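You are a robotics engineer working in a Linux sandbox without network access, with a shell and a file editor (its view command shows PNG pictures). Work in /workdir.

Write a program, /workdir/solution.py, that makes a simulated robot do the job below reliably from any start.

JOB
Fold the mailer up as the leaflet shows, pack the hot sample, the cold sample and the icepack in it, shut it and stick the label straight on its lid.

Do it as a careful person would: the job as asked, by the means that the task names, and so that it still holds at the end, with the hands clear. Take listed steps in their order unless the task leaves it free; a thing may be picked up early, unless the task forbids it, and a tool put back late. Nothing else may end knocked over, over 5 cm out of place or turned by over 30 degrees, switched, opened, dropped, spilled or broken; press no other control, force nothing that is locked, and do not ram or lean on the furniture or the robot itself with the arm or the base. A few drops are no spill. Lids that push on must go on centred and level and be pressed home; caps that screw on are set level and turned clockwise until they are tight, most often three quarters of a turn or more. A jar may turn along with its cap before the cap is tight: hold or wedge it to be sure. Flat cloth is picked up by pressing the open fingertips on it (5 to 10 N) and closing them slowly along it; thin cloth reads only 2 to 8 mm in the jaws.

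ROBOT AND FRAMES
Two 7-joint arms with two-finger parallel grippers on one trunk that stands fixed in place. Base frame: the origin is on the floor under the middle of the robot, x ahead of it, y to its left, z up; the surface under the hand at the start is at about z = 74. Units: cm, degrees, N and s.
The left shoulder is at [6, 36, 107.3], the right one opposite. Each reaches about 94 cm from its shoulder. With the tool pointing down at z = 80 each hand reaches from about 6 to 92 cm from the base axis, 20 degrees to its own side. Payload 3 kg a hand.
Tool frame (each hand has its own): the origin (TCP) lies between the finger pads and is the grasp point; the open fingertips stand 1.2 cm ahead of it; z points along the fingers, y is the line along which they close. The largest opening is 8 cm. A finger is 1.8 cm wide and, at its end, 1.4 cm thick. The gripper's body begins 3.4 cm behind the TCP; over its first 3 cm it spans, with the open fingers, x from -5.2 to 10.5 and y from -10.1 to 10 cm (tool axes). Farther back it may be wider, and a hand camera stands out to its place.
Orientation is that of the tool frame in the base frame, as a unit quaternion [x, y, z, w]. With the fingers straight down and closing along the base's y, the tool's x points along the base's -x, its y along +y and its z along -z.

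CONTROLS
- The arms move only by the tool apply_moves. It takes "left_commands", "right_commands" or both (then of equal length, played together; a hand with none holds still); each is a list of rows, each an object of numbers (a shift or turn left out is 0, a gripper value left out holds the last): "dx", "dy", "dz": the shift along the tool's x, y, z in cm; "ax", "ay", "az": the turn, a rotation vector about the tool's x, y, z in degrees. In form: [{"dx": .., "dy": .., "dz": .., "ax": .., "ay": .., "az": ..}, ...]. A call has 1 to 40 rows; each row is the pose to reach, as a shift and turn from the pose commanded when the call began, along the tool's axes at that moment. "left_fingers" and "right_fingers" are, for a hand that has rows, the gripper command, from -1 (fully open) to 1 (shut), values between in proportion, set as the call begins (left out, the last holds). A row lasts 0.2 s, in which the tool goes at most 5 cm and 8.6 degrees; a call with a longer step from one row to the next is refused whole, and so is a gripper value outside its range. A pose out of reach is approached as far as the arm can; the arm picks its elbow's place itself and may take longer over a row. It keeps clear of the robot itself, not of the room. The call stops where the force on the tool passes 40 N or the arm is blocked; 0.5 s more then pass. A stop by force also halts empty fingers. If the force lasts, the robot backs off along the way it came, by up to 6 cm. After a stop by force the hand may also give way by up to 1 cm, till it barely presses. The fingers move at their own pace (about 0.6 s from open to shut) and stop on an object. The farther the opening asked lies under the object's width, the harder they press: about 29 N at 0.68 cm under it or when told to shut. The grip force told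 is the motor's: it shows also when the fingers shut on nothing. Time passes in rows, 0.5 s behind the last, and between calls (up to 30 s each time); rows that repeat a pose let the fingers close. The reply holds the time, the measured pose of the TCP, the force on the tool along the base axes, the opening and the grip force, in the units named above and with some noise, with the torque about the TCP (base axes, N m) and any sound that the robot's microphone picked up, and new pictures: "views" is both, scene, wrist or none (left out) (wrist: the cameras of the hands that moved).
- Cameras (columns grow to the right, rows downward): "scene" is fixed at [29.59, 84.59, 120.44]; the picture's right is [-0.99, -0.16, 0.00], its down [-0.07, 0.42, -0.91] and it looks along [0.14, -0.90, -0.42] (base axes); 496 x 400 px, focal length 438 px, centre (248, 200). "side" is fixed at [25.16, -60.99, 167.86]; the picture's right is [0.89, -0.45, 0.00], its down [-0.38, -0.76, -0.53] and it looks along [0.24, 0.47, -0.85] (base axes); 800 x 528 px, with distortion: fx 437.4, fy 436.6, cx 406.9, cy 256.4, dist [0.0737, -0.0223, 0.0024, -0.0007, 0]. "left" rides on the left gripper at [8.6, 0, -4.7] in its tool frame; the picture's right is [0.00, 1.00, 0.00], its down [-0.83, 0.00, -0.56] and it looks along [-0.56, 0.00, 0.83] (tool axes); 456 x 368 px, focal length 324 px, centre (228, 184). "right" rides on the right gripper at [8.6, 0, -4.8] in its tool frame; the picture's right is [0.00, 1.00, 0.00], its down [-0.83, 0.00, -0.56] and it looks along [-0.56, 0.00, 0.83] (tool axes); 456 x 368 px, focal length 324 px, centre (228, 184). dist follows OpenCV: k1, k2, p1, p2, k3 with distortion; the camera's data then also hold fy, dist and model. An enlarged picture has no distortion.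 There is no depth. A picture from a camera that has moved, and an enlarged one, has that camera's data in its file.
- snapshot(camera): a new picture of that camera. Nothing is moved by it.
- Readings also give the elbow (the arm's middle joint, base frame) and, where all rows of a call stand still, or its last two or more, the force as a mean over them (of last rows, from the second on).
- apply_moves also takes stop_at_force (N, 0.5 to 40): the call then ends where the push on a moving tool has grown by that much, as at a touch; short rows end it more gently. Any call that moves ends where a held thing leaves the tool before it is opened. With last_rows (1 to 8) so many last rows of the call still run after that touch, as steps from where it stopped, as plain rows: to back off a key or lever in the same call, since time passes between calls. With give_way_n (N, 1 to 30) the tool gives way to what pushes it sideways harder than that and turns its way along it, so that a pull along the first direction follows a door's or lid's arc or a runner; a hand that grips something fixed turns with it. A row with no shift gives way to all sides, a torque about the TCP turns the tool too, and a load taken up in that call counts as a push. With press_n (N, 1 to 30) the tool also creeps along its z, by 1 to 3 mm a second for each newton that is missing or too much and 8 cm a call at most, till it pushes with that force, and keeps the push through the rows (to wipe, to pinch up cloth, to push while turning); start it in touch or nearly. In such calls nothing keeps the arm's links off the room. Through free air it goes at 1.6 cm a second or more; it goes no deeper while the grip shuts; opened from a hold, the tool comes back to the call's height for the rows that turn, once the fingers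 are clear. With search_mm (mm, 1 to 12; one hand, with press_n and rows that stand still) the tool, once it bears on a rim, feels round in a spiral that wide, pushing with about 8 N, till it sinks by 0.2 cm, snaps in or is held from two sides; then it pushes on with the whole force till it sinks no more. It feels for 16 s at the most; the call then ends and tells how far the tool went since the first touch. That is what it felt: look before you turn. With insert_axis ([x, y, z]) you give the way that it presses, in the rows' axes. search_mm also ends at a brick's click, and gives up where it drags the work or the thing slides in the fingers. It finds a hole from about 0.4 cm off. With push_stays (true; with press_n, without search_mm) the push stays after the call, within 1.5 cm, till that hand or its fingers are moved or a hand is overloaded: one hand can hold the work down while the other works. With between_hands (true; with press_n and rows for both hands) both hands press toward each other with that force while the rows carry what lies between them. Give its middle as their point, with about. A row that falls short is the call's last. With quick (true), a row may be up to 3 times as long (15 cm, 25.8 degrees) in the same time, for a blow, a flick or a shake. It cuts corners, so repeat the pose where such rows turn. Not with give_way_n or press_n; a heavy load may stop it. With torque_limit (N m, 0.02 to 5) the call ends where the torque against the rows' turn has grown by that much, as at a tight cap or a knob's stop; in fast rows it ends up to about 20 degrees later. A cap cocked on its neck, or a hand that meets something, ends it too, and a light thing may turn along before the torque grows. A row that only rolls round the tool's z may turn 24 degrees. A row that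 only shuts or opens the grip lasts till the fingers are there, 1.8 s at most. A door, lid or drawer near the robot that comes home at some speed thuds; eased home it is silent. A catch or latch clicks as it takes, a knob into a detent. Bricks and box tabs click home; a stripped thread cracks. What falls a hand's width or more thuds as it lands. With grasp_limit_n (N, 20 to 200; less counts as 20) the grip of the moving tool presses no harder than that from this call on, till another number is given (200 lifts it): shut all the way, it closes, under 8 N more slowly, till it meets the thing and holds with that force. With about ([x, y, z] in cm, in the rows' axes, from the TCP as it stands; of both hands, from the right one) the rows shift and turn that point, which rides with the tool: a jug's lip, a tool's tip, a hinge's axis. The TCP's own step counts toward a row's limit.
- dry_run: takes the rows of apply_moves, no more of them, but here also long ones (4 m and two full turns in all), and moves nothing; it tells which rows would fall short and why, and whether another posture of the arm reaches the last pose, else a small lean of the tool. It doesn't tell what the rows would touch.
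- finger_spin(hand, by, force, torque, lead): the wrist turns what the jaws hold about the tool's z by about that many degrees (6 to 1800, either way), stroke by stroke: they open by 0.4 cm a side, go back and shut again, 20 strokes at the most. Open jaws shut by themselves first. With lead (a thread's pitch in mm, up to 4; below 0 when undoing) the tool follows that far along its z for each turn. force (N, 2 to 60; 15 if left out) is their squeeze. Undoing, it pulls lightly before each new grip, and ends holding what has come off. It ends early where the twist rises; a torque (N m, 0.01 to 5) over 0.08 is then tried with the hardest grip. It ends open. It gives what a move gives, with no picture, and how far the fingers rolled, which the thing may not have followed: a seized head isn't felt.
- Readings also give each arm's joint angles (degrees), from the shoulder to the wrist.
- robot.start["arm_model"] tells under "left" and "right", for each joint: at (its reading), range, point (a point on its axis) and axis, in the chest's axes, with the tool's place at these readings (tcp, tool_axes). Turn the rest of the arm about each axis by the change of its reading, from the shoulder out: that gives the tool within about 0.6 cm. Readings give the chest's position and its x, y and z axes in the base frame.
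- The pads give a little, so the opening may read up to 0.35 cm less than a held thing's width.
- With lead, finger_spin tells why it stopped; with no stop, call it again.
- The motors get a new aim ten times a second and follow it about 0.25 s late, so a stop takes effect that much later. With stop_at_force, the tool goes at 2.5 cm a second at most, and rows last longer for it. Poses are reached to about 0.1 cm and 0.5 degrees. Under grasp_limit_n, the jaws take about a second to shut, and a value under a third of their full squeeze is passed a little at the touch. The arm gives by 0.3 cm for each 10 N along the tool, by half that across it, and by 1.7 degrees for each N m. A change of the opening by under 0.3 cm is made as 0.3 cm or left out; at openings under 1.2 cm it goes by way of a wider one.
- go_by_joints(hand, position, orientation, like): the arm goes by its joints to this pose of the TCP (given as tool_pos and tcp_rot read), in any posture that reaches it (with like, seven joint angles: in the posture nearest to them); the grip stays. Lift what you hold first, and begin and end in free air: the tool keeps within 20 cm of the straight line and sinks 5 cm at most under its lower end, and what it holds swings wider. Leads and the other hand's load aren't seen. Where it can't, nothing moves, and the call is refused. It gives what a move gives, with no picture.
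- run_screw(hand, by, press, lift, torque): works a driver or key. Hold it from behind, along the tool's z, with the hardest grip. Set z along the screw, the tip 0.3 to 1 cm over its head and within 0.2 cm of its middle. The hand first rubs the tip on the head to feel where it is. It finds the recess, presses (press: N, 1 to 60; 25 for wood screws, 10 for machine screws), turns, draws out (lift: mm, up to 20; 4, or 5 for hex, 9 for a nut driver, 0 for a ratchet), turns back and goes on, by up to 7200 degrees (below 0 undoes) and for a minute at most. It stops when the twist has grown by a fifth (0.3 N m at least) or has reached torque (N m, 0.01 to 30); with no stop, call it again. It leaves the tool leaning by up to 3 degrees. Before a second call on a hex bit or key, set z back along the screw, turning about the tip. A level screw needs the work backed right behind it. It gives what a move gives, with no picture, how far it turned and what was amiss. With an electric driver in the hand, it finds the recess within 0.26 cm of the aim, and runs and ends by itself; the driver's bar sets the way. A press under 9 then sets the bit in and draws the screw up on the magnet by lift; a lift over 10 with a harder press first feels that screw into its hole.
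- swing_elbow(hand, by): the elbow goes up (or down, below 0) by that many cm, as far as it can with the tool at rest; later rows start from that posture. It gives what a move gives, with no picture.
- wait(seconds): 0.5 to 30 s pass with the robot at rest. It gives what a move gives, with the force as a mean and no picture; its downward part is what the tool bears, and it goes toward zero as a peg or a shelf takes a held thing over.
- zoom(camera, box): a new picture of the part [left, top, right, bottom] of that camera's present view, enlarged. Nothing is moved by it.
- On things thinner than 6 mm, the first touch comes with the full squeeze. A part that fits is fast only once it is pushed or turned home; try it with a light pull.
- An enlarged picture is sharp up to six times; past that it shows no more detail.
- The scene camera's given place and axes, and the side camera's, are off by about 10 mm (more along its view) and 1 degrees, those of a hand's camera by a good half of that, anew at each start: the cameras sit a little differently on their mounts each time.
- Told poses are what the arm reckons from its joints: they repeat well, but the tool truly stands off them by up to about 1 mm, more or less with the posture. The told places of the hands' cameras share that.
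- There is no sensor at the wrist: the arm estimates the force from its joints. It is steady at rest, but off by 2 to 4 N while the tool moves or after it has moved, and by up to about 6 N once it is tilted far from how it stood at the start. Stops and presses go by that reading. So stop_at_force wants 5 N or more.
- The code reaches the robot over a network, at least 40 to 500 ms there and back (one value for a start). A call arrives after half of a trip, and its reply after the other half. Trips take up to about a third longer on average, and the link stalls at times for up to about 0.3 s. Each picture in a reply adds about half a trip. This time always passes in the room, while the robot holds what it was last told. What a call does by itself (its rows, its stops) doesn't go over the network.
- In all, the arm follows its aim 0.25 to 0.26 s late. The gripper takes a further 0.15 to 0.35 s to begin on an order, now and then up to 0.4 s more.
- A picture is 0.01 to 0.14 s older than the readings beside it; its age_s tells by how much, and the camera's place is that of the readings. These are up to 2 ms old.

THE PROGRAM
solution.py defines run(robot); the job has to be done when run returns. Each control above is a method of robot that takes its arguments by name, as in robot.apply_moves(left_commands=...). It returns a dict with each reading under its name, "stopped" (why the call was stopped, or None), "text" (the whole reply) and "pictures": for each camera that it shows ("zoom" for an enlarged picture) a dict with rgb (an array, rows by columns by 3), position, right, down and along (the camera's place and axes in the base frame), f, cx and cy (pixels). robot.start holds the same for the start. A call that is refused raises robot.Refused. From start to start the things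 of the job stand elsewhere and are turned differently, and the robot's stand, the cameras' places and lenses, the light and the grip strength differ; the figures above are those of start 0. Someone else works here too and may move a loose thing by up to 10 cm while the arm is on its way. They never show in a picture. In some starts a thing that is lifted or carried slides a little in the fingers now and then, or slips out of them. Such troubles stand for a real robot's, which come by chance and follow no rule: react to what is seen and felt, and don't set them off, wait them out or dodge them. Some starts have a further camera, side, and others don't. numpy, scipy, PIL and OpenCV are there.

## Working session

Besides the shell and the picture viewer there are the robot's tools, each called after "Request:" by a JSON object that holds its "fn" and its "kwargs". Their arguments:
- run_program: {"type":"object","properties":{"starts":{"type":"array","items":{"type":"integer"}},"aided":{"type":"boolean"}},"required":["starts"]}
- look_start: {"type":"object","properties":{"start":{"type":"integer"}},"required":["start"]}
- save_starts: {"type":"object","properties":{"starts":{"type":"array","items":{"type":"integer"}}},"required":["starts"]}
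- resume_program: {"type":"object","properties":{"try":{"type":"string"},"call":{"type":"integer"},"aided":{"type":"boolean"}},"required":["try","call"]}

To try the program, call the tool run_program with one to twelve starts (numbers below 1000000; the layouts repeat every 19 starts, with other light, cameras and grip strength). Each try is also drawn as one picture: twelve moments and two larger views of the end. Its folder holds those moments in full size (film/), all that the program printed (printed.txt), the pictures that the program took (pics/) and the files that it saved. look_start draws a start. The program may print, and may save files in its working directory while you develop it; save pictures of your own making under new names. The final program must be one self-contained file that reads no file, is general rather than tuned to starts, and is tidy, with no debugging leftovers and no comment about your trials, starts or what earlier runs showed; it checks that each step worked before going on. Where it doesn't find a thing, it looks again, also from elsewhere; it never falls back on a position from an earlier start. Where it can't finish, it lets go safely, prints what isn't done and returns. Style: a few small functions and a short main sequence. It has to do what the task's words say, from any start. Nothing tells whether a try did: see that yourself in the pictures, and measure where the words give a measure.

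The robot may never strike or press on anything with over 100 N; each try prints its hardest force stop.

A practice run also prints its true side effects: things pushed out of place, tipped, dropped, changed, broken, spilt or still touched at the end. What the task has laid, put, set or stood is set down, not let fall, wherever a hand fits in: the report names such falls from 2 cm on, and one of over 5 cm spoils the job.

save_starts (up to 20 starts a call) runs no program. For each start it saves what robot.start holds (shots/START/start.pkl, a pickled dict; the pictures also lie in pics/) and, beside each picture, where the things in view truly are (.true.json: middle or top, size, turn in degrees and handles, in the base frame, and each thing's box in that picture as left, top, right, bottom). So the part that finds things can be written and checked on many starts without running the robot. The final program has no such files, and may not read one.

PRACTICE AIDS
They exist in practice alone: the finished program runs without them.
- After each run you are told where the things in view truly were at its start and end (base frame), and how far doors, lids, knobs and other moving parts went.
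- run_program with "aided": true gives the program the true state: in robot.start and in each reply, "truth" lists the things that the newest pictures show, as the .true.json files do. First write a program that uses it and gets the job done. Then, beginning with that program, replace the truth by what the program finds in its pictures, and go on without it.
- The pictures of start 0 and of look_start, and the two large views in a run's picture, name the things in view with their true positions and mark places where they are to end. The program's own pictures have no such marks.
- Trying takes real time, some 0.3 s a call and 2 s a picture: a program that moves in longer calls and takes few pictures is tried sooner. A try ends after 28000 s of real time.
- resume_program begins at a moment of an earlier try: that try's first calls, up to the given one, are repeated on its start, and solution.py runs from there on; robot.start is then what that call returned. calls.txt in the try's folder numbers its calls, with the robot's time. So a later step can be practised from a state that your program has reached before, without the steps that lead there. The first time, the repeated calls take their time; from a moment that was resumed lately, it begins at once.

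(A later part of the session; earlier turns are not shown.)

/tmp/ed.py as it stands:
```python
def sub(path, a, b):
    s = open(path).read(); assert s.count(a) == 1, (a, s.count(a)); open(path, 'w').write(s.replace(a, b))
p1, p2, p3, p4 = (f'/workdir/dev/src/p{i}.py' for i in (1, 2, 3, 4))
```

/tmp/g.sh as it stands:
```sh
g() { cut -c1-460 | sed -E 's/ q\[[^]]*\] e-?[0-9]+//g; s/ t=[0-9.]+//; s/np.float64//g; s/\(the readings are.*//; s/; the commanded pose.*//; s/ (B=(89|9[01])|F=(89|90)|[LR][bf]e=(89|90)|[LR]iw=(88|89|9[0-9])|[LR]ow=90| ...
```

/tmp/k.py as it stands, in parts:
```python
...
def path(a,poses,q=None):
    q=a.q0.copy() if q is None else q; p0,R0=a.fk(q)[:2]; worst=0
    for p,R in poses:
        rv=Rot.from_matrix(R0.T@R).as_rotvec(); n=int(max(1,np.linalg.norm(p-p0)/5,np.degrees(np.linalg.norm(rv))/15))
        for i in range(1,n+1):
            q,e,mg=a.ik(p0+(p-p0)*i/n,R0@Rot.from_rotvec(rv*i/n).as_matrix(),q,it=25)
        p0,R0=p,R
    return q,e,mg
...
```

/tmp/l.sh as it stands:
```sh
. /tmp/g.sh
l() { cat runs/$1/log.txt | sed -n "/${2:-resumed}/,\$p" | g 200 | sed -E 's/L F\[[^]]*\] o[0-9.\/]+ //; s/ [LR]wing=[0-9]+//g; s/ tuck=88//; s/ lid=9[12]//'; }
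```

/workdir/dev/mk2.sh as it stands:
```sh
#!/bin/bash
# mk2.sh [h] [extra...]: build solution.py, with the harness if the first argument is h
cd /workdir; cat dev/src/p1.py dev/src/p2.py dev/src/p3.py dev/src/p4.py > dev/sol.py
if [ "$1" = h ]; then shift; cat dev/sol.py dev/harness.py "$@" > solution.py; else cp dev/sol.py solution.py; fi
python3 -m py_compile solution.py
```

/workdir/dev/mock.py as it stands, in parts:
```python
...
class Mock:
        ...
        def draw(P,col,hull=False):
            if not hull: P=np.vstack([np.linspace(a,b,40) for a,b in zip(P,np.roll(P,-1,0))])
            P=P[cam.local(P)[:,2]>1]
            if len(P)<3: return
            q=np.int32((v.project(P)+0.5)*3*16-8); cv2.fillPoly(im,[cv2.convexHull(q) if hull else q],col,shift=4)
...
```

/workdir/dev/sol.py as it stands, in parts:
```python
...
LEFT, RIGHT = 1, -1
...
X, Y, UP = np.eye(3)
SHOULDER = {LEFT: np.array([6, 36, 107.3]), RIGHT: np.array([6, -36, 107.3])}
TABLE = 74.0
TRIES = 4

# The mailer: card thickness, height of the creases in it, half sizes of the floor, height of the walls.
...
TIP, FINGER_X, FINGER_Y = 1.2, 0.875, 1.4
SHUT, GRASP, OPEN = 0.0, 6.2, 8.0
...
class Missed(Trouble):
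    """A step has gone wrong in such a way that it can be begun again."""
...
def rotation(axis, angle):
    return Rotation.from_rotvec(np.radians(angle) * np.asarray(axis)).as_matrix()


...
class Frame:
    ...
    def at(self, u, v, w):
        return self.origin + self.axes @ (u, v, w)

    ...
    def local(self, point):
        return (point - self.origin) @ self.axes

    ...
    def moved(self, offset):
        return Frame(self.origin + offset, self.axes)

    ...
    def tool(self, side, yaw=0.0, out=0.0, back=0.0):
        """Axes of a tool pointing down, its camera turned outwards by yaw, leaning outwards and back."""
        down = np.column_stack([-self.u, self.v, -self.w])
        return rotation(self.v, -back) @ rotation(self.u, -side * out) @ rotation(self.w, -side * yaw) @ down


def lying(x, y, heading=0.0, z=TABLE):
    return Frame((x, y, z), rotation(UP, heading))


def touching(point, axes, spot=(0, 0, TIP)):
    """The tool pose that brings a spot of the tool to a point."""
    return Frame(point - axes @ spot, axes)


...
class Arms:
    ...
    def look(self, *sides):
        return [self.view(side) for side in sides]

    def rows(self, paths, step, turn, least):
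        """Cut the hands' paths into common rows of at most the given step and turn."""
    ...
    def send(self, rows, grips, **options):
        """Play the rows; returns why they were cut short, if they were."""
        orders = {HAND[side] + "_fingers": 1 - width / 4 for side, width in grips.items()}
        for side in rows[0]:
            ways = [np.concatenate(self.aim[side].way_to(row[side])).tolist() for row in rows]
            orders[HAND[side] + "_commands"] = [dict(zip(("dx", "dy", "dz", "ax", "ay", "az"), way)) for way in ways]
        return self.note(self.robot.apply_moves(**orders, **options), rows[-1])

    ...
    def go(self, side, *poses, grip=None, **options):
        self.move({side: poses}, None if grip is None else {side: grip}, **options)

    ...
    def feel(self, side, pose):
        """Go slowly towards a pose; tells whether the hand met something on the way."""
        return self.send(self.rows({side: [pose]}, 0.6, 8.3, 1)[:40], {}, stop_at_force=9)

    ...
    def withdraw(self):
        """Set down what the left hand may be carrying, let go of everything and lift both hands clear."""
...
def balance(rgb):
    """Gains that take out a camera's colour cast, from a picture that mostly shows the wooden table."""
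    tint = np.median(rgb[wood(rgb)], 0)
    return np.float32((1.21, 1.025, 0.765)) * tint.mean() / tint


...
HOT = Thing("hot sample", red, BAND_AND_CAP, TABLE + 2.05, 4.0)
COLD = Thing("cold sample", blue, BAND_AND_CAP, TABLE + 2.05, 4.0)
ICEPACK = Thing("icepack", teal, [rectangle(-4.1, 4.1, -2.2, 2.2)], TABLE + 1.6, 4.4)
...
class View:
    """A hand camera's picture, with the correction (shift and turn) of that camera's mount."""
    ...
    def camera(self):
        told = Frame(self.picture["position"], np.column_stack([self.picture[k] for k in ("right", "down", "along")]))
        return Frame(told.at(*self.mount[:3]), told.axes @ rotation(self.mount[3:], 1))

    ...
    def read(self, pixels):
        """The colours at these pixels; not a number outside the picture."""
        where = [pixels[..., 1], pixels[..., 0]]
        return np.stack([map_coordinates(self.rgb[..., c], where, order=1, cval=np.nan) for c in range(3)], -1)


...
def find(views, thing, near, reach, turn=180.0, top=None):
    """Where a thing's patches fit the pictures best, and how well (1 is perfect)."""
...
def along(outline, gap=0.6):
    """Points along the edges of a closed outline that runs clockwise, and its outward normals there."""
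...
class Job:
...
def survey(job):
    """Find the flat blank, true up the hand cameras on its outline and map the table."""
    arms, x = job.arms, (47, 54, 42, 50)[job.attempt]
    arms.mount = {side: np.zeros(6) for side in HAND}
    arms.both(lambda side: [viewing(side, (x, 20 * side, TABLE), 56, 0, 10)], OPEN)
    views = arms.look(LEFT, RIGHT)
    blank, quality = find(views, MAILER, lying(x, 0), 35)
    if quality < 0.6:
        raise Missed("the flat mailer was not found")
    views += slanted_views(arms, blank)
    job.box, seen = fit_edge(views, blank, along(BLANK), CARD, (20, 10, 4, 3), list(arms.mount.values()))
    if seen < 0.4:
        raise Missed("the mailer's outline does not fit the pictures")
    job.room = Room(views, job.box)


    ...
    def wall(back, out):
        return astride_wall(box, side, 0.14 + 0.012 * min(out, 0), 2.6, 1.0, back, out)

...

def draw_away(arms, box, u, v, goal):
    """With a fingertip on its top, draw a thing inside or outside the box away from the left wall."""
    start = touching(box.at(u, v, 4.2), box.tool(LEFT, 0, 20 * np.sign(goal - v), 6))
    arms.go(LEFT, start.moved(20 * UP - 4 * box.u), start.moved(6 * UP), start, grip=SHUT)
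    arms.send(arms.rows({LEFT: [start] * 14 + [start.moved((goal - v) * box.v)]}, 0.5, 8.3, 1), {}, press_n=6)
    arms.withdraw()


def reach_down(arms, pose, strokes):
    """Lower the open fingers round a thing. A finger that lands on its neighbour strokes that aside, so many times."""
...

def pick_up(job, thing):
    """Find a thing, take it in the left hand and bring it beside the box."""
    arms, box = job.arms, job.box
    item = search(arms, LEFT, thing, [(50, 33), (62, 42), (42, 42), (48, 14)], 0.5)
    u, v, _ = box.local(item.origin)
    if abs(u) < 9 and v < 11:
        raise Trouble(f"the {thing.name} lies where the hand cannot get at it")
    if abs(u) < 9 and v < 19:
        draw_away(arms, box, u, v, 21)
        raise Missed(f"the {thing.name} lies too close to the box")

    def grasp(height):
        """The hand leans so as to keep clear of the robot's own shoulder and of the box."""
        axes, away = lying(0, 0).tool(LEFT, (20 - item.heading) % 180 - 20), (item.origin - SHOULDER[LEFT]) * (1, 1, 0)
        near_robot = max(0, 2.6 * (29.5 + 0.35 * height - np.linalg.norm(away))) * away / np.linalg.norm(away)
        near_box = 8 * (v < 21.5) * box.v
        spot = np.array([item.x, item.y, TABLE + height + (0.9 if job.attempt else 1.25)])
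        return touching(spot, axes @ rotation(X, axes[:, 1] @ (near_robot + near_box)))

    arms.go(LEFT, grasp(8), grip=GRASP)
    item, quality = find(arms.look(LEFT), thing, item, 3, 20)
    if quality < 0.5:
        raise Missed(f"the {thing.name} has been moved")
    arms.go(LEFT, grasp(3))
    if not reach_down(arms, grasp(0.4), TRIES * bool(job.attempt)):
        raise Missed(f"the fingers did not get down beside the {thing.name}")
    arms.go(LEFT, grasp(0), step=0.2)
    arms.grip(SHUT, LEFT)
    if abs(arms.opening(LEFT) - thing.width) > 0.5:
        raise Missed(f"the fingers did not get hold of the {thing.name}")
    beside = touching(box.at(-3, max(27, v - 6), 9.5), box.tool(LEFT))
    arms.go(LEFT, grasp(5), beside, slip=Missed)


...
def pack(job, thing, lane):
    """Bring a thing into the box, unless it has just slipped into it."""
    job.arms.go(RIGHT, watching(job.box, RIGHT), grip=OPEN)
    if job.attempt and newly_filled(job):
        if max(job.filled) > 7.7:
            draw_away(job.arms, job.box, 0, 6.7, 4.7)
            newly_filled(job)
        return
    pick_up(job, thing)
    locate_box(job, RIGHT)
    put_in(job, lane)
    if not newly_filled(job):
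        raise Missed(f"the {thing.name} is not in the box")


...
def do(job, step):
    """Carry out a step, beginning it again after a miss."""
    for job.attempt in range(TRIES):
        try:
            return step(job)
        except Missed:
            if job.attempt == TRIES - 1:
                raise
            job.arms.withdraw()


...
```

```bash
cd /workdir; python3 - <<'E'
exec(open('/tmp/ed.py').read())
s=open(p4).read()
a=s.index('def draw_away('); b=s.index('def pick_up(')
s=s[:a]+'''def draw(arms, start, shift):
    """With the shut fingers, press on the top of a thing that lies under them and draw it along."""
    arms.go(LEFT, start.moved(6 * UP), start, grip=SHUT)
    arms.send(arms.rows({LEFT: [start] * 14 + [start.moved(shift)]}, 0.5, 8.3, 1), {}, press_n=6)
    arms.withdraw()


def draw_off_wall(arms, box, u, v, goal):
    """Draw a thing inside or outside the box away from the left wall."""
    start = touching(box.at(u, v, 4.2), box.tool(LEFT, 0, 20 * np.sign(goal - v), 6))
    arms.go(LEFT, start.moved(20 * UP - 4 * box.u), grip=SHUT)
    draw(arms, start, (goal - v) * box.v)


def room_wanted(views, thing, item, margin):
    """How far a thing has to go sideways, if another one lies where a finger is to come down beside it."""
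    for other in {HOT, COLD, ICEPACK} - {thing}:
        place, quality = find(views, other, item, 8)
        across = item.local(place.origin)[1]
        u, v, _ = abs(place.local(item.at(0, np.sign(across) * (GRASP / 2 + FINGER_Y), 0)))
        if quality > 0.5 and u < 5 and v < other.width / 2 + margin:
            return -np.sign(across) * np.clip(7.7 - abs(across), 1.5, 4)
    return 0


'''+s[b:]
open(p4,'w').write(s)
sub(p4, "        draw_away(arms, box, u, v, 21)", "        draw_off_wall(arms, box, u, v, 21)")
sub(p4, "draw_away(job.arms, job.box, 0, 6.7, 4.7)", "draw_off_wall(job.arms, job.box, 0, 6.7, 4.7)")
sub(p4, '''    item, quality = find(arms.look(LEFT), thing, item, 3, 20)
    if quality < 0.5:
        raise Missed(f"the {thing.name} has been moved")
    arms.go(LEFT, grasp(3))
    if not reach_down(arms, grasp(0.4), TRIES * bool(job.attempt)):
''', '''    views = arms.look(LEFT)
    item, quality = find(views, thing, item, 3, 20)
    if quality < 0.5:
        raise Missed(f"the {thing.name} has been moved")
    if shift := room_wanted(views, thing, item, 0.15 * job.attempt):
        draw(arms, grasp(3), shift * item.v)
        raise Missed(f"the {thing.name} lies too close to its neighbour")
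    arms.go(LEFT, grasp(3))
    if arms.feel(LEFT, grasp(0.4)):
''')
sub(p4, "(47, 54, 42, 50)[job.attempt]", "(47, 54, 42, 50, 58, 38)[job.attempt]")
sub(p4, '''    for job.attempt in range(TRIES):''', '''    for job.attempt in range(ATTEMPTS):''')
sub(p4, '''job.attempt == TRIES - 1''', '''job.attempt == ATTEMPTS - 1''')
sub(p1, "TRIES = 4\n", "ATTEMPTS, TRIES = 6, 4  # How often a whole step is begun, and how often a stroke within it is made.\n")
E
dev/mk2.sh; python3 --version; cat > /tmp/t3.py <<'E'
import sys, json, glob, time; sys.path.insert(0,'/workdir/dev')
from sol import *
from PIL import Image
def load(p):
    d=json.load(open(p+'.json')); d['rgb']=np.array(Image.open(p+'.png').convert('RGB')); return d
for d in sorted(glob.glob('runs/113_start*'))+['runs/114_start1','runs/111_start37','runs/111_start29']:
    L=sorted(p[:-4] for p in glob.glob(d+'/pics/*_left.png'))
    g=balance(np.float32(load(L[1])['rgb'])); out=[]
    for p in L:
        j=json.load(open(p+'.json'))
        if 86<j['position'][2]<92 and j['position'][1]>15 and 0.75<-j['along'][2]<0.92:
            v=View(load(p),g,np.zeros(6)); c=v.camera(); 
            tool_x=-0.83*c.v-0.56*c.w; tool_z=-0.56*c.v+0.83*c.w
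            tcp=c.origin-8.6*tool_x+4.7*tool_z
            for th in (HOT,COLD):
                item,q=find([v],th,lying(tcp[0],tcp[1]),2)
                if q>0.6:
                    t=time.time(); r=[round(float(room_wanted([v],th,item,m)),1) for m in (0,0.3,0.6)]
                    out.append(f"{th.name[:3]}{r}")
    print(d,*out, round((time.time()-t)/3,2))
E
python3 /tmp/t3.py
```

```text
Python 3.13.15
runs/113_start38 hot[0.0, -1.5, -1.5] col[0.0, -1.5, -1.5] col[0.0, 0.0, 0.0] 0.25
runs/113_start39 hot[0.0, 0.0, 0.0] col[0.0, 0.0, 0.0] 0.25
runs/113_start41 hot[0.0, 0.0, -1.5] hot[-3.1, -3.1, -3.1] hot[-3.1, -3.1, -3.1] hot[-3.1, -3.1, -3.1] 0.14
runs/113_start42 hot[0.0, 0.0, 0.0] col[0.0, 0.0, 0.0] 0.28
runs/113_start43 hot[0.0, 0.0, 0.0] col[0.0, 0.0, 0.0] 0.32
runs/113_start44 hot[0.0, 0.0, 0.0] col[0.0, 0.0, -1.5] 0.26
runs/113_start45 hot[0.0, 0.0, 0.0] col[0.0, 0.0, 0.0] 0.29
runs/113_start51 hot[0.0, 0.0, 0.0] col[0.0, 0.0, 0.0] 0.31
runs/113_start52 hot[0.0, 0.0, 0.0] col[0.0, 0.0, 0.0] 0.32
runs/113_start53 hot[0.0, 0.0, 0.0] col[0.0, 0.0, 0.0] 0.3
runs/113_start55 hot[0.0, 0.0, 0.0] col[0.0, 0.0, 0.0] 0.34
runs/113_start56 hot[0.0, 0.0, 0.0] col[0.0, 0.0, 0.0] 0.32
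runs/114_start1 hot[0.0, 0.0, -1.5] col[0.0, 0.0, -1.5] 0.25
runs/111_start37 hot[0.0, 0.0, 0.0] col[0.0, 0.0, -1.5] col[0.0, 0.0, 0.0] 0.53
runs/111_start29 hot[0.0, 0.0, -1.5] col[0.0, 0.0, -1.5] col[0.0, -1.5, -1.5] 0.23
```

```bash
cd /workdir; sed -i 's/item, 0.15 \* job.attempt)/item, 0.1 * job.attempt)/' dev/src/p4.py; cat > dev/x4.py <<'E'

WATCH = ('draw',)
FORCE = ('114_start41', 8, 8)
LAST = 11
E
dev/mk2.sh h dev/x4.py
```

```text
(no output)
```

Request:
{"fn": "resume_program", "kwargs": {"try": "113_start41", "call": 162, "aided": true}}

```text
start 41: the program ran to its end; ended at 517 s after 79 calls; force stops 6, the hardest at 40 N; side effects: none; picture: runs/121_start41/film.png
truly, at the start (base frame, cm): mailer middle [50.0, 1.9, 74.1], turned -124.0 degrees; hot sample middle [54.6, 34.7, 75.2], turned 76.0 degrees; mailer inside top [50.3, 1.7, 74.3], turned -124.0 degrees; cold sample middle [47.2, 36.1, 75.2], turned 79.0 degrees; icepack middle [39.9, 37.5, 75.2], turned 82.0 degrees; label middle [58.4, -32.2, 81.5], turned -110.0 degrees; sample tray middle [47.2, 36.1, 74.4], turned 79.0 degrees; mailer right lid wing middle [58.6, -17.7, 74.1], turned to 0.0 degrees (shut 90.0, open 0.0); mailer lid middle [64.9, -8.0, 74.1], turned to -0.0 degrees (shut 90.0, open 0.0); label feeder middle [61.5, -33.3, 77.7], turned -110.0 degrees; mailer right back ear middle [50.4, -13.5, 74.1], turned to 0.0 degrees (shut 90.0, open 0.0); mailer tuck flap middle [72.0, -12.7, 74.1], turned to -0.0 degrees (shut 90.0, open 0.0); mailer back wall middle [57.5, -3.1, 74.1], turned to -0.0 degrees (shut 90.0, open 0.0); mailer left front ear middle [49.5, 17.4, 74.1], turned to -0.0 degrees (shut 90.0, open 0.0); mailer left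 inner wall middle [61.3, 18.9, 74.1], turned to 0.0 degrees (shut 90.0, open 0.0); mailer right outer wall middle [42.5, -9.3, 74.1], turned to -0.0 degrees (shut 90.0, open 0.0)
truly, at the end (base frame, cm): mailer middle [46.0, 0.1, 74.1], turned -90.0 degrees; hot sample middle [53.7, 36.8, 75.2], turned 76.0 degrees; mailer inside top [46.4, 0.1, 74.3], turned -90.0 degrees; cold sample middle [47.2, 36.1, 75.2], turned 80.0 degrees; icepack middle [39.9, 37.5, 75.2], turned 82.0 degrees; label middle [58.4, -32.2, 81.5], turned -110.0 degrees; sample tray middle [47.3, 36.1, 74.4], turned 79.0 degrees; mailer left lid wing middle [53.9, 11.7, 85.9], turned to 0.3 degrees (shut 90.0, open 0.0); mailer left wall top middle [46.0, 10.2, 80.5], turned to 81.3 degrees (shut 90.0, open 0.0); mailer right lid wing middle [53.9, -11.4, 85.9], turned to 0.1 degrees (shut 90.0, open 0.0); mailer left back ear middle [49.3, 10.1, 77.2], turned to 89.5 degrees (shut 90.0, open 0.0); mailer left outer wall middle [46.0, 10.5, 77.3], turned to 89.6 degrees (shut 90.0, open 0.0); mailer left inner wall middle [46.0, 9.8, 77.5], turned to 98.0 degrees (shut 90.0, open 0.0); mailer tuck flap middle [54.0, 0.1, 93.4], turned to 60.8 degrees (shut 90.0, open 0.0); mailer left front ear middle [42.7, 10.2, 77.2], turned to 89.5 degrees (shut 90.0, open 0.0); mailer right wall top middle [45.9, -9.9, 80.5], turned to 82.2 degrees (shut 90.0, open 0.0)
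truly, parts that move: mailer right lid wing turns from 90 (shut) to 0 (open) degrees: 0 at the start, 0 to 0.1 on the way, 0.1 at the end; mailer lid turns from 90 (shut) to 0 (open) degrees: -0 at the start, -18.9 to -0 on the way, -18.9 at the end; mailer right back ear turns from 90 (shut) to 0 (open) degrees: 0 at the start, 0 to 0 on the way, 0 at the end; mailer tuck flap turns from 90 (shut) to 0 (open) degrees: -0 at the start, -0 to 60.8 on the way, 60.8 at the end; mailer back wall turns from 90 (shut) to 0 (open) degrees: -0 at the start, -0 to 89.2 on the way, 89.2 at the end; mailer left front ear turns from 90 (shut) to 0 (open) degrees: -0 at the start, -0 to 89.5 on the way, 89.5 at the end; mailer left inner wall turns from 90 (shut) to 0 (open) degrees: 0 at the start, 0 to 98 on the way, 98 at the end; mailer right outer wall turns from 90 (shut) to 0 (open) degrees: -0 at the start, -0 to 89.6 on the way, 89.6 at the end
missed pack the hot sample the hot sample lies too close to its neighbour
missed pack the hot sample the hot sample lies too close to its neighbour
missed pack the hot sample the hot sample lies too close to its neighbour
missed pack the hot sample the hot sample lies too close to its neighbour
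missed pack the hot sample the hot sample lies too close to its neighbour
missed pack the hot sample the hot sample lies too close to its neighbour
FAILED pack the hot sample Missed('the hot sample lies too close to its neighbour')
```

```bash
cd /workdir; . /tmp/l.sh; cat runs/121_start41/log.txt | g 170 | sed -E 's/ R F\[[^]]*\] o[0-9.\/]+//; s/ tuck=[0-9]+//; s/box\[.*\] [-0-9.]+//' | grep -E "find|MISS|STEP|draw:|FAIL" | cut -c1-140
```

```text
   find hot sample [52.4  37.13 76.  ] 0.72 err[-0.2   0.13  0.  ]
   find hot sample [52.61 37.36 75.  ] 0.83 err[ 0.01  0.36 -1.  ]
   find cold sample [47.18 36.33 76.  ] 0.78 err[-0.02  0.23 -4.  ]
7 draw:894 L* F[0, 0, 0] o0.0/22   
8 draw:895 L* F[0, -1, 0] o0.55/3   !!['stopped in row 17 (left hand): the force on the tool passed its limit at 40 N 
9 withdraw:245 L* F[0, 0, -1] o2.0/0   
10 withdraw:245 L F[0, 0, 0] o2.0/0 R* F[0, 2, 0] o7.99/0   
MISSED pack the hot sample the hot sample lies too close to its neighbour
  11 withdraw:245 L* F[0, 0, 0] o3.5/0   
  12 withdraw:245 L F[0, 0, 0] o3.5/0 R* F[0, 1, 0] o7.99/0   
   find hot sample [52.5  37.13 76.  ] 0.71 err[-0.2   0.13  0.  ]
   find hot sample [52.71 37.34 75.  ] 0.83 err[ 0.01  0.34 -1.  ]
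   find cold sample [47.21 36.31 76.  ] 0.78 err[ 0.01  0.21 -4.  ]
20 draw:894 L* F[0, 0, 0] o0.0/22   
21 draw:895 L* F[-2, 2, 2] o0.0/0   !!['stopped in row 17 (left hand): the force on the tool passed its limit at 40 N 
22 withdraw:245 L* F[-1, 0, -1] o1.5/0   
23 withdraw:245 L F[0, 0, -1] o1.5/0 R* F[0, 1, -1] o7.99/0   
MISSED pack the hot sample the hot sample lies too close to its neighbour
  24 withdraw:245 L* F[0, 0, 0] o2.99/0   
  25 withdraw:245 L F[1, 0, 1] o2.99/0 R* F[0, 1, 0] o7.99/0   
   find hot sample [52.61 37.03 76.  ] 0.72 err[-0.19  0.03  0.  ]
   find hot sample [52.87 37.31 75.  ] 0.83 err[ 0.07  0.31 -1.  ]
   find cold sample [47.21 36.28 76.  ] 0.78 err[ 0.01  0.18 -4.  ]
33 draw:894 L* F[0, 0, 0] o0.0/23   
34 draw:895 L* F[2, 0, 1] o0.24/0   !!['stopped in row 17 (left hand): the force on the tool passed its limit at 40 N 
35 withdraw:245 L* F[0, 0, 0] o1.69/0   
36 withdraw:245 L F[0, 0, 0] o1.69/0 R* F[1, 1, 0] o7.99/0   
MISSED pack the hot sample the hot sample lies too close to its neighbour
  37 withdraw:245 L* F[0, 0, -1] o3.19/0   
  38 withdraw:245 L F[0, 1, 0] o3.19/0 R* F[0, 0, 0] o7.99/0   
   find hot sample [52.77 37.08 76.  ] 0.71 err[-0.23  0.08  0.  ]
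   find hot sample [52.94 37.26 75.  ] 0.83 err[-0.06  0.26 -1.  ]
   find cold sample [47.23 36.3  76.  ] 0.77 err[ 0.03  0.2  -4.  ]
46 draw:894 L* F[0, 0, 0] o0.0/22   
47 draw:895 L* F[0, -1, 0] o0.99/0   !!['stopped in row 16 (left hand): the force on the tool passed its limit at 40 N 
48 withdraw:245 L* F[0, 0, 0] o2.51/0   
49 withdraw:245 L F[0, 0, 0] o2.51/0 R* F[0, 0, 0] o7.99/0   
MISSED pack the hot sample the hot sample lies too close to its neighbour
  50 withdraw:245 L* F[0, 0, -1] o4.0/0   
  51 withdraw:245 L F[0, 0, -1] o4.0/0 R* F[1, 0, 0] o7.99/0   
   find hot sample [52.82 37.08 76.  ] 0.71 err[-0.18  0.08  0.  ]
   find hot sample [52.99 37.26 75.  ] 0.82 err[-0.01  0.26 -1.  ]
   find cold sample [47.23 36.34 76.  ] 0.78 err[ 0.03  0.24 -4.  ]
59 draw:894 L* F[0, 1, 1] o0.0/23   
60 draw:895 L* F[1, 0, 0] o0.99/0   !!['stopped in row 17 (left hand): the force on the tool passed its limit at 40 N 
61 withdraw:245 L* F[3, 0, -1] o2.51/0   
62 withdraw:245 L F[3, 0, -1] o2.51/0 R* F[1, 1, -1] o7.99/0   
MISSED pack the hot sample the hot sample lies too close to its neighbour
  63 withdraw:245 L* F[-1, 0, -1] o4.0/0   
  64 withdraw:245 L F[0, 0, -1] o4.0/0 R* F[0, 2, 0] o7.99/0   
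   find hot sample [52.89 37.03 76.  ] 0.71 err[-0.21  0.13  0.  ]
   find hot sample [53.1  37.26 75.  ] 0.83 err[ 0.    0.36 -1.  ]
   find cold sample [47.23 36.3  76.  ] 0.78 err[ 0.03  0.2  -4.  ]
72 draw:894 L* F[0, 0, 0] o0.0/23   
73 draw:895 L* F[0, 0, 4] o0.99/0   !!['stopped in row 18 (left hand): the force on the tool passed its limit at 40 N 
74 withdraw:245 L* F[0, 0, 0] o2.51/0   
75 withdraw:245 L F[0, 0, 0] o2.51/0 R* F[1, 0, -1] o7.99/0   
MISSED pack the hot sample the hot sample lies too close to its neighbour
FAILED pack the hot sample Missed('the hot sample lies too close to its neighbour') 
STEP 8 pack the hot sample call=75  ((33.5), (46.0), (0.0))
  78 withdraw:245 L* F[1, 0, -1] o4.0/0   
  79 withdraw:245 L F[1, 0, -1] o4.0/0 R* F[1, 0, 1] o7.99/0   
```

```bash
cd /workdir; python3 - <<'E'
exec(open('/tmp/ed.py').read())
s=open(p4).read()
a=s.index('def draw('); b=s.index('def room_wanted(')
s=s[:a]+'''def draw(arms, point, axes, shift):
    """Press on the top of the thing that lies under a point, and draw it along with the shut fingers trailing."""
    start = touching(point, rotation(np.cross(UP, shift) / np.linalg.norm(shift), 20) @ axes)
    arms.go(LEFT, start.moved(20 * UP - 4 * X), start.moved(6 * UP), start, grip=SHUT)
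    arms.send(arms.rows({LEFT: [start] * 14 + [start.moved(shift)]}, 0.5, 8.3, 1), {}, press_n=6)
    arms.withdraw()


def draw_off_wall(arms, box, u, v, goal):
    """Draw a thing inside or outside the box away from the left wall."""
    draw(arms, box.at(u, v, 4.2), box.tool(LEFT, 0, 0, 6), (goal - v) * box.v)


'''+s[b:]
open(p4,'w').write(s)
sub(p4, '''    def grasp(height):
        """The hand leans so as to keep clear of the robot's own shoulder and of the box."""
        axes, away = lying(0, 0).tool(LEFT, (20 - item.heading) % 180 - 20), (item.origin - SHOULDER[LEFT]) * (1, 1, 0)
''', '''    def grasp(height):
        """The hand leans so as to keep clear of the robot's own shoulder and of the box."""
        axes, away = astride(item), (item.origin - SHOULDER[LEFT]) * (1, 1, 0)
''')
sub(p4, '''def pick_up(job, thing):
''', '''def astride(item):
    return lying(0, 0).tool(LEFT, (20 - item.heading) % 180 - 20)


def pick_up(job, thing):
''')
sub(p4, "draw(arms, grasp(3), shift * item.v)", "draw(arms, item.at(0, 0, 2.2), astride(item), shift * item.v)")
E
dev/mk2.sh h dev/x4.py
```

```text
(no output)
```

Request:
{"fn": "resume_program", "kwargs": {"try": "113_start41", "call": 162, "aided": true}}

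```text
start 41: the program ran to its end; ended at 533 s after 94 calls; force stops 0; side effects: none; picture: runs/122_start41/film.png
truly, at the start (base frame, cm): mailer middle [50.0, 1.9, 74.1], turned -124.0 degrees; hot sample middle [54.6, 34.7, 75.2], turned 76.0 degrees; mailer inside top [50.3, 1.7, 74.3], turned -124.0 degrees; cold sample middle [47.2, 36.1, 75.2], turned 79.0 degrees; icepack middle [39.9, 37.5, 75.2], turned 82.0 degrees; label middle [58.4, -32.2, 81.5], turned -110.0 degrees; sample tray middle [47.2, 36.1, 74.4], turned 79.0 degrees; mailer right lid wing middle [58.6, -17.7, 74.1], turned to 0.0 degrees (shut 90.0, open 0.0); mailer lid middle [64.9, -8.0, 74.1], turned to -0.0 degrees (shut 90.0, open 0.0); label feeder middle [61.5, -33.3, 77.7], turned -110.0 degrees; mailer right back ear middle [50.4, -13.5, 74.1], turned to 0.0 degrees (shut 90.0, open 0.0); mailer tuck flap middle [72.0, -12.7, 74.1], turned to -0.0 degrees (shut 90.0, open 0.0); mailer back wall middle [57.5, -3.1, 74.1], turned to -0.0 degrees (shut 90.0, open 0.0); mailer left front ear middle [49.5, 17.4, 74.1], turned to -0.0 degrees (shut 90.0, open 0.0); mailer left inner wall middle [61.3, 18.9, 74.1], turned to 0.0 degrees (shut 90.0, open 0.0); mailer right outer wall middle [42.5, -9.3, 74.1], turned to -0.0 degrees (shut 90.0, open 0.0)
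truly, at the end (base frame, cm): mailer middle [46.0, 0.1, 74.1], turned -90.0 degrees; hot sample middle [46.4, -4.7, 75.1], turned -178.0 degrees; mailer inside top [46.4, 0.1, 74.3], turned -90.0 degrees; cold sample middle [46.2, 0.0, 75.1], turned -180.0 degrees; icepack middle [46.2, 5.1, 75.1], turned 180.0 degrees; label middle [58.4, -32.2, 81.5], turned -110.0 degrees; mailer tuck flap middle [54.0, 0.1, 93.4], turned to 60.8 degrees (shut 90.0, open 0.0); mailer lid middle [53.9, 0.1, 85.9], turned to -18.9 degrees (shut 90.0, open 0.0); mailer left lid wing middle [53.9, 11.7, 85.9], turned to 0.3 degrees (shut 90.0, open 0.0); mailer right lid wing middle [53.9, -11.4, 85.9], turned to 0.1 degrees (shut 90.0, open 0.0); mailer left wall top middle [46.0, 10.2, 80.5], turned to 81.3 degrees (shut 90.0, open 0.0); mailer right wall top middle [45.9, -9.9, 80.5], turned to 82.2 degrees (shut 90.0, open 0.0); mailer back wall middle [51.9, 0.1, 77.3], turned to 89.2 degrees (shut 90.0, open 0.0); mailer left inner wall middle [46.0, 9.8, 77.5], turned to 98.0 degrees (shut 90.0, open 0.0); mailer left back ear middle [49.3, 10.1, 77.2], turned to 89.5 degrees (shut 90.0, open 0.0); mailer right inner wall middle [45.9, -9.5, 77.4], turned to 97.1 degrees (shut 90.0, open 0.0)
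truly, parts that move: mailer right lid wing turns from 90 (shut) to 0 (open) degrees: 0 at the start, 0 to 0.1 on the way, 0.1 at the end; mailer lid turns from 90 (shut) to 0 (open) degrees: -0 at the start, -18.9 to -0 on the way, -18.9 at the end; mailer right back ear turns from 90 (shut) to 0 (open) degrees: 0 at the start, 0 to 0 on the way, 0 at the end; mailer tuck flap turns from 90 (shut) to 0 (open) degrees: -0 at the start, -0 to 60.8 on the way, 60.8 at the end; mailer back wall turns from 90 (shut) to 0 (open) degrees: -0 at the start, -0 to 89.2 on the way, 89.2 at the end; mailer left front ear turns from 90 (shut) to 0 (open) degrees: -0 at the start, -0 to 89.5 on the way, 89.5 at the end; mailer left inner wall turns from 90 (shut) to 0 (open) degrees: 0 at the start, 0 to 98 on the way, 98 at the end; mailer right outer wall turns from 90 (shut) to 0 (open) degrees: -0 at the start, -0 to 89.6 on the way, 89.6 at the end
missed pack the hot sample the hot sample lies too close to its neighbour
missed pack the hot sample the hot sample lies too close to its neighbour
missed pack the hot sample the hot sample lies too close to its neighbour
```

```bash
cd /workdir; . /tmp/l.sh; cat runs/122_start41/log.txt | g 170 | sed -E 's/ R F\[[^]]*\] o[0-9.\/]+//; s/ tuck=[0-9]+//; s/box\[.*\] [-0-9.]+//' | grep -E "find|MISS|STEP|draw:|FAIL" | cut -c1-140 | head -32
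```

```text
   find hot sample [52.4  37.13 76.  ] 0.72 err[-0.2   0.13  0.  ]
   find hot sample [52.66 37.36 75.  ] 0.83 err[ 0.06  0.36 -1.  ]
   find cold sample [47.23 36.33 76.  ] 0.78 err[ 0.03  0.23 -4.  ]
7 draw:895 L* F[0, 1, 2] o0.0/23   
8 draw:896 L* F[-1, -1, 3] o0.0/22   
9 withdraw:245 L* F[0, 1, 0] o1.5/0   
10 withdraw:245 L F[0, 0, 1] o1.5/0 R* F[0, 1, 0] o7.99/0   
MISSED pack the hot sample the hot sample lies too close to its neighbour
  11 withdraw:245 L* F[0, 0, 0] o2.99/0   
  12 withdraw:245 L F[0, 1, 0] o2.99/0 R* F[0, 0, 0] o7.99/0   
   find hot sample [52.51 37.08 76.  ] 0.72 err[-0.19  0.08  0.  ]
   find hot sample [52.77 37.31 75.  ] 0.83 err[ 0.07  0.31 -1.  ]
   find cold sample [47.23 36.3  76.  ] 0.78 err[ 0.03  0.2  -4.  ]
20 draw:895 L* F[0, 1, 2] o0.0/21   
21 draw:896 L* F[-3, 1, 8] o0.0/20   
22 withdraw:245 L* F[1, 0, -1] o1.5/0   
23 withdraw:245 L F[1, 0, -1] o1.5/0 R* F[0, 1, 0] o7.99/0   
MISSED pack the hot sample the hot sample lies too close to its neighbour
  24 withdraw:245 L* F[1, 1, 0] o2.99/0   
  25 withdraw:245 L F[1, 1, 0] o2.99/0 R* F[1, 0, 1] o7.99/0   
   find hot sample [52.56 37.08 76.  ] 0.72 err[-0.24  0.08  0.  ]
   find hot sample [52.72 37.31 75.  ] 0.82 err[-0.08  0.31 -1.  ]
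   find cold sample [47.18 36.3  76.  ] 0.78 err[-0.02  0.2  -4.  ]
33 draw:895 L* F[0, 1, 1] o0.0/23   
34 draw:896 L* F[-6, 2, 10] o0.0/22   
35 withdraw:245 L* F[1, 1, -1] o1.5/0   
36 withdraw:245 L F[1, 1, 0] o1.5/0 R* F[0, 1, 0] o7.99/0   
MISSED pack the hot sample the hot sample lies too close to its neighbour
  37 withdraw:245 L* F[0, 2, 0] o2.99/0   
  38 withdraw:245 L F[1, 2, -1] o2.99/0 R* F[0, 1, 0] o7.99/0   
   find hot sample [55.97 36.26 76.  ] 0.72 err[-0.13  0.16  2.  ]
   find hot sample [56.14 36.44 74.  ] 0.84 err[0.04 0.34 0.  ]
```

```bash
cd /workdir; python3 - <<'E'
exec(open('/tmp/ed.py').read())
s=open(p4).read()
a=s.index('def draw('); b=s.index('def room_wanted(')
s=s[:a]+'''def astride(item):
    return lying(0, 0).tool(LEFT, (20 - item.heading) % 180 - 20)


def draw_off_wall(arms, box, u, v, goal):
    """With a fingertip on its top, draw a thing inside or outside the box away from the left wall."""
    start = touching(box.at(u, v, 4.2), box.tool(LEFT, 0, 20 * np.sign(goal - v), 6))
    arms.go(LEFT, start.moved(20 * UP - 4 * box.u), start.moved(6 * UP), start, grip=SHUT)
    arms.send(arms.rows({LEFT: [start] * 14 + [start.moved((goal - v) * box.v)]}, 0.5, 8.3, 1), {}, press_n=6)
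    arms.withdraw()


def draw_aside(arms, item, shift):
    """Press one open finger on a thing's top, and draw the thing sideways by closing the fingers."""
    start = touching(item.at(0, np.sign(shift) * (OPEN + FINGER_Y) / 2, 1), astride(item))
    arms.go(LEFT, start.moved(5 * UP), start, grip=OPEN)
    for width in (OPEN, OPEN - 2 * abs(shift)):
        arms.send([{LEFT: start}] * 12, {LEFT: width}, press_n=7)
    arms.go(LEFT, start.moved(5 * UP))


'''+s[b:]
s=s.replace('''def astride(item):
    return lying(0, 0).tool(LEFT, (20 - item.heading) % 180 - 20)


def pick_up(''','def pick_up(')
open(p4,'w').write(s)
sub(p4, "draw(arms, item.at(0, 0, 2.2), astride(item), shift * item.v)", "draw_aside(arms, item, shift)")
sub(p4, "np.clip(7.7 - abs(across), 1.5, 4)", "np.clip(7.7 - abs(across), 1.5, 3.3)")
E
sed -i "s/'draw',/'draw_aside',/; s/LAST = 11/LAST = 9/" dev/x4.py; dev/mk2.sh h dev/x4.py
```

```text
(no output)
```

Request:
{"fn": "resume_program", "kwargs": {"try": "113_start41", "call": 162, "aided": true}}

```text
start 41: the program ran to its end; ended at 406 s after 32 calls; force stops 0; side effects: none; picture: runs/123_start41/film.png
truly, at the start (base frame, cm): mailer middle [50.0, 1.9, 74.1], turned -124.0 degrees; hot sample middle [54.6, 34.7, 75.2], turned 76.0 degrees; mailer inside top [50.3, 1.7, 74.3], turned -124.0 degrees; cold sample middle [47.2, 36.1, 75.2], turned 79.0 degrees; icepack middle [39.9, 37.5, 75.2], turned 82.0 degrees; label middle [58.4, -32.2, 81.5], turned -110.0 degrees; sample tray middle [47.2, 36.1, 74.4], turned 79.0 degrees; mailer right lid wing middle [58.6, -17.7, 74.1], turned to 0.0 degrees (shut 90.0, open 0.0); mailer lid middle [64.9, -8.0, 74.1], turned to -0.0 degrees (shut 90.0,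 open 0.0); label feeder middle [61.5, -33.3, 77.7], turned -110.0 degrees; mailer right back ear middle [50.4, -13.5, 74.1], turned to 0.0 degrees (shut 90.0, open 0.0); mailer tuck flap middle [72.0, -12.7, 74.1], turned to -0.0 degrees (shut 90.0, open 0.0); mailer back wall middle [57.5, -3.1, 74.1], turned to -0.0 degrees (shut 90.0, open 0.0); mailer left front ear middle [49.5, 17.4, 74.1], turned to -0.0 degrees (shut 90.0, open 0.0); mailer left inner wall middle [61.3, 18.9, 74.1], turned to 0.0 degrees (shut 90.0, open 0.0); mailer right outer wall middle [42.5, -9.3, 74.1], turned to -0.0 degrees (shut 90.0, open 0.0)
truly, at the end (base frame, cm): mailer middle [46.0, 0.1, 74.1], turned -90.0 degrees; hot sample middle [46.5, -4.5, 75.1], turned -178.0 degrees; mailer inside top [46.4, 0.1, 74.3], turned -90.0 degrees; cold sample middle [47.2, 36.1, 75.2], turned 80.0 degrees; icepack middle [39.9, 37.5, 75.2], turned 82.0 degrees; label middle [58.4, -32.2, 81.5], turned -110.0 degrees; mailer tuck flap middle [54.0, 0.1, 93.4], turned to 60.8 degrees (shut 90.0, open 0.0); mailer lid middle [53.9, 0.1, 85.9], turned to -18.9 degrees (shut 90.0, open 0.0); mailer left lid wing middle [53.9, 11.7, 85.9], turned to 0.3 degrees (shut 90.0, open 0.0); mailer right lid wing middle [53.9, -11.4, 85.9], turned to 0.1 degrees (shut 90.0, open 0.0); mailer left wall top middle [46.0, 10.2, 80.5], turned to 81.3 degrees (shut 90.0, open 0.0); mailer right wall top middle [45.9, -9.9, 80.5], turned to 82.2 degrees (shut 90.0, open 0.0); mailer back wall middle [51.9, 0.1, 77.3], turned to 89.2 degrees (shut 90.0, open 0.0); mailer left inner wall middle [46.0, 9.8, 77.5], turned to 98.0 degrees (shut 90.0, open 0.0); mailer left back ear middle [49.3, 10.1, 77.2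], turned to 89.5 degrees (shut 90.0, open 0.0); mailer front wall middle [40.1, 0.1, 77.3], turned to 90.3 degrees (shut 90.0, open 0.0)
truly, parts that move: mailer right lid wing turns from 90 (shut) to 0 (open) degrees: 0 at the start, 0 to 0.1 on the way, 0.1 at the end; mailer lid turns from 90 (shut) to 0 (open) degrees: -0 at the start, -18.9 to -0 on the way, -18.9 at the end; mailer right back ear turns from 90 (shut) to 0 (open) degrees: 0 at the start, 0 to 0 on the way, 0 at the end; mailer tuck flap turns from 90 (shut) to 0 (open) degrees: -0 at the start, -0 to 60.8 on the way, 60.8 at the end; mailer back wall turns from 90 (shut) to 0 (open) degrees: -0 at the start, -0 to 89.2 on the way, 89.2 at the end; mailer left front ear turns from 90 (shut) to 0 (open) degrees: -0 at the start, -0 to 89.5 on the way, 89.5 at the end; mailer left inner wall turns from 90 (shut) to 0 (open) degrees: 0 at the start, 0 to 98 on the way, 98 at the end; mailer right outer wall turns from 90 (shut) to 0 (open) degrees: -0 at the start, -0 to 89.6 on the way, 89.6 at the end
missed pack the hot sample the hot sample lies too close to its neighbour
```

```bash
cd /workdir; . /tmp/l.sh; cat runs/123_start41/log.txt | g 170 | sed -E 's/ R F\[[^]]*\] o[0-9.\/]+//; s/ tuck=[0-9]+//; s/box\[.*\] [-0-9.]+//' | grep -E "find|MISS|STEP|draw_aside:|FAIL" | cut -c1-140 | head -32
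```

```text
   find hot sample [52.4  37.13 76.  ] 0.72 err[-0.2   0.13  0.  ]
   find hot sample [52.61 37.36 75.  ] 0.83 err[ 0.01  0.36 -1.  ]
   find cold sample [47.18 36.33 76.  ] 0.78 err[-0.02  0.23 -4.  ]
7 draw_aside:907 L* F[1, 0, 0] o7.99/0   
8 draw_aside:909 L* F[1, -1, 6] o7.96/0   
9 draw_aside:909 L* F[-1, 1, 8] o2.57/1   
10 draw_aside:910 L* F[-1, 1, 0] o2.55/0   
MISSED pack the hot sample the hot sample lies too close to its neighbour
   find hot sample [55.11 36.43 78.  ] 0.71 err[-0.09  0.13  2.  ]
   find hot sample [55.27 36.7  75.  ] 0.82 err[ 0.07  0.4  -1.  ]
   find cold sample [47.28 36.33 75.  ] 0.76 err[ 0.08  0.23 -5.  ]
   find icepack [ 62.03  45.08 160.  ] 0.13 err[22.13  7.58 78.  ]
STEP 8 pack the hot sample call=30  lid=-19 hot[ 0.4 -4.8  1.1]/-178/0 ((33.5), (46.1), (0.3))
```

```bash
cd /workdir; dev/mk2.sh; awk 'length>120' solution.py; python3 -m pyflakes solution.py 2>/dev/null; rm -rf dev/src_124; cp -r dev/src dev/src_124; wc -l solution.py; grep -c "harness\|truth" solution.py
```

```text
1286 solution.py
0
```

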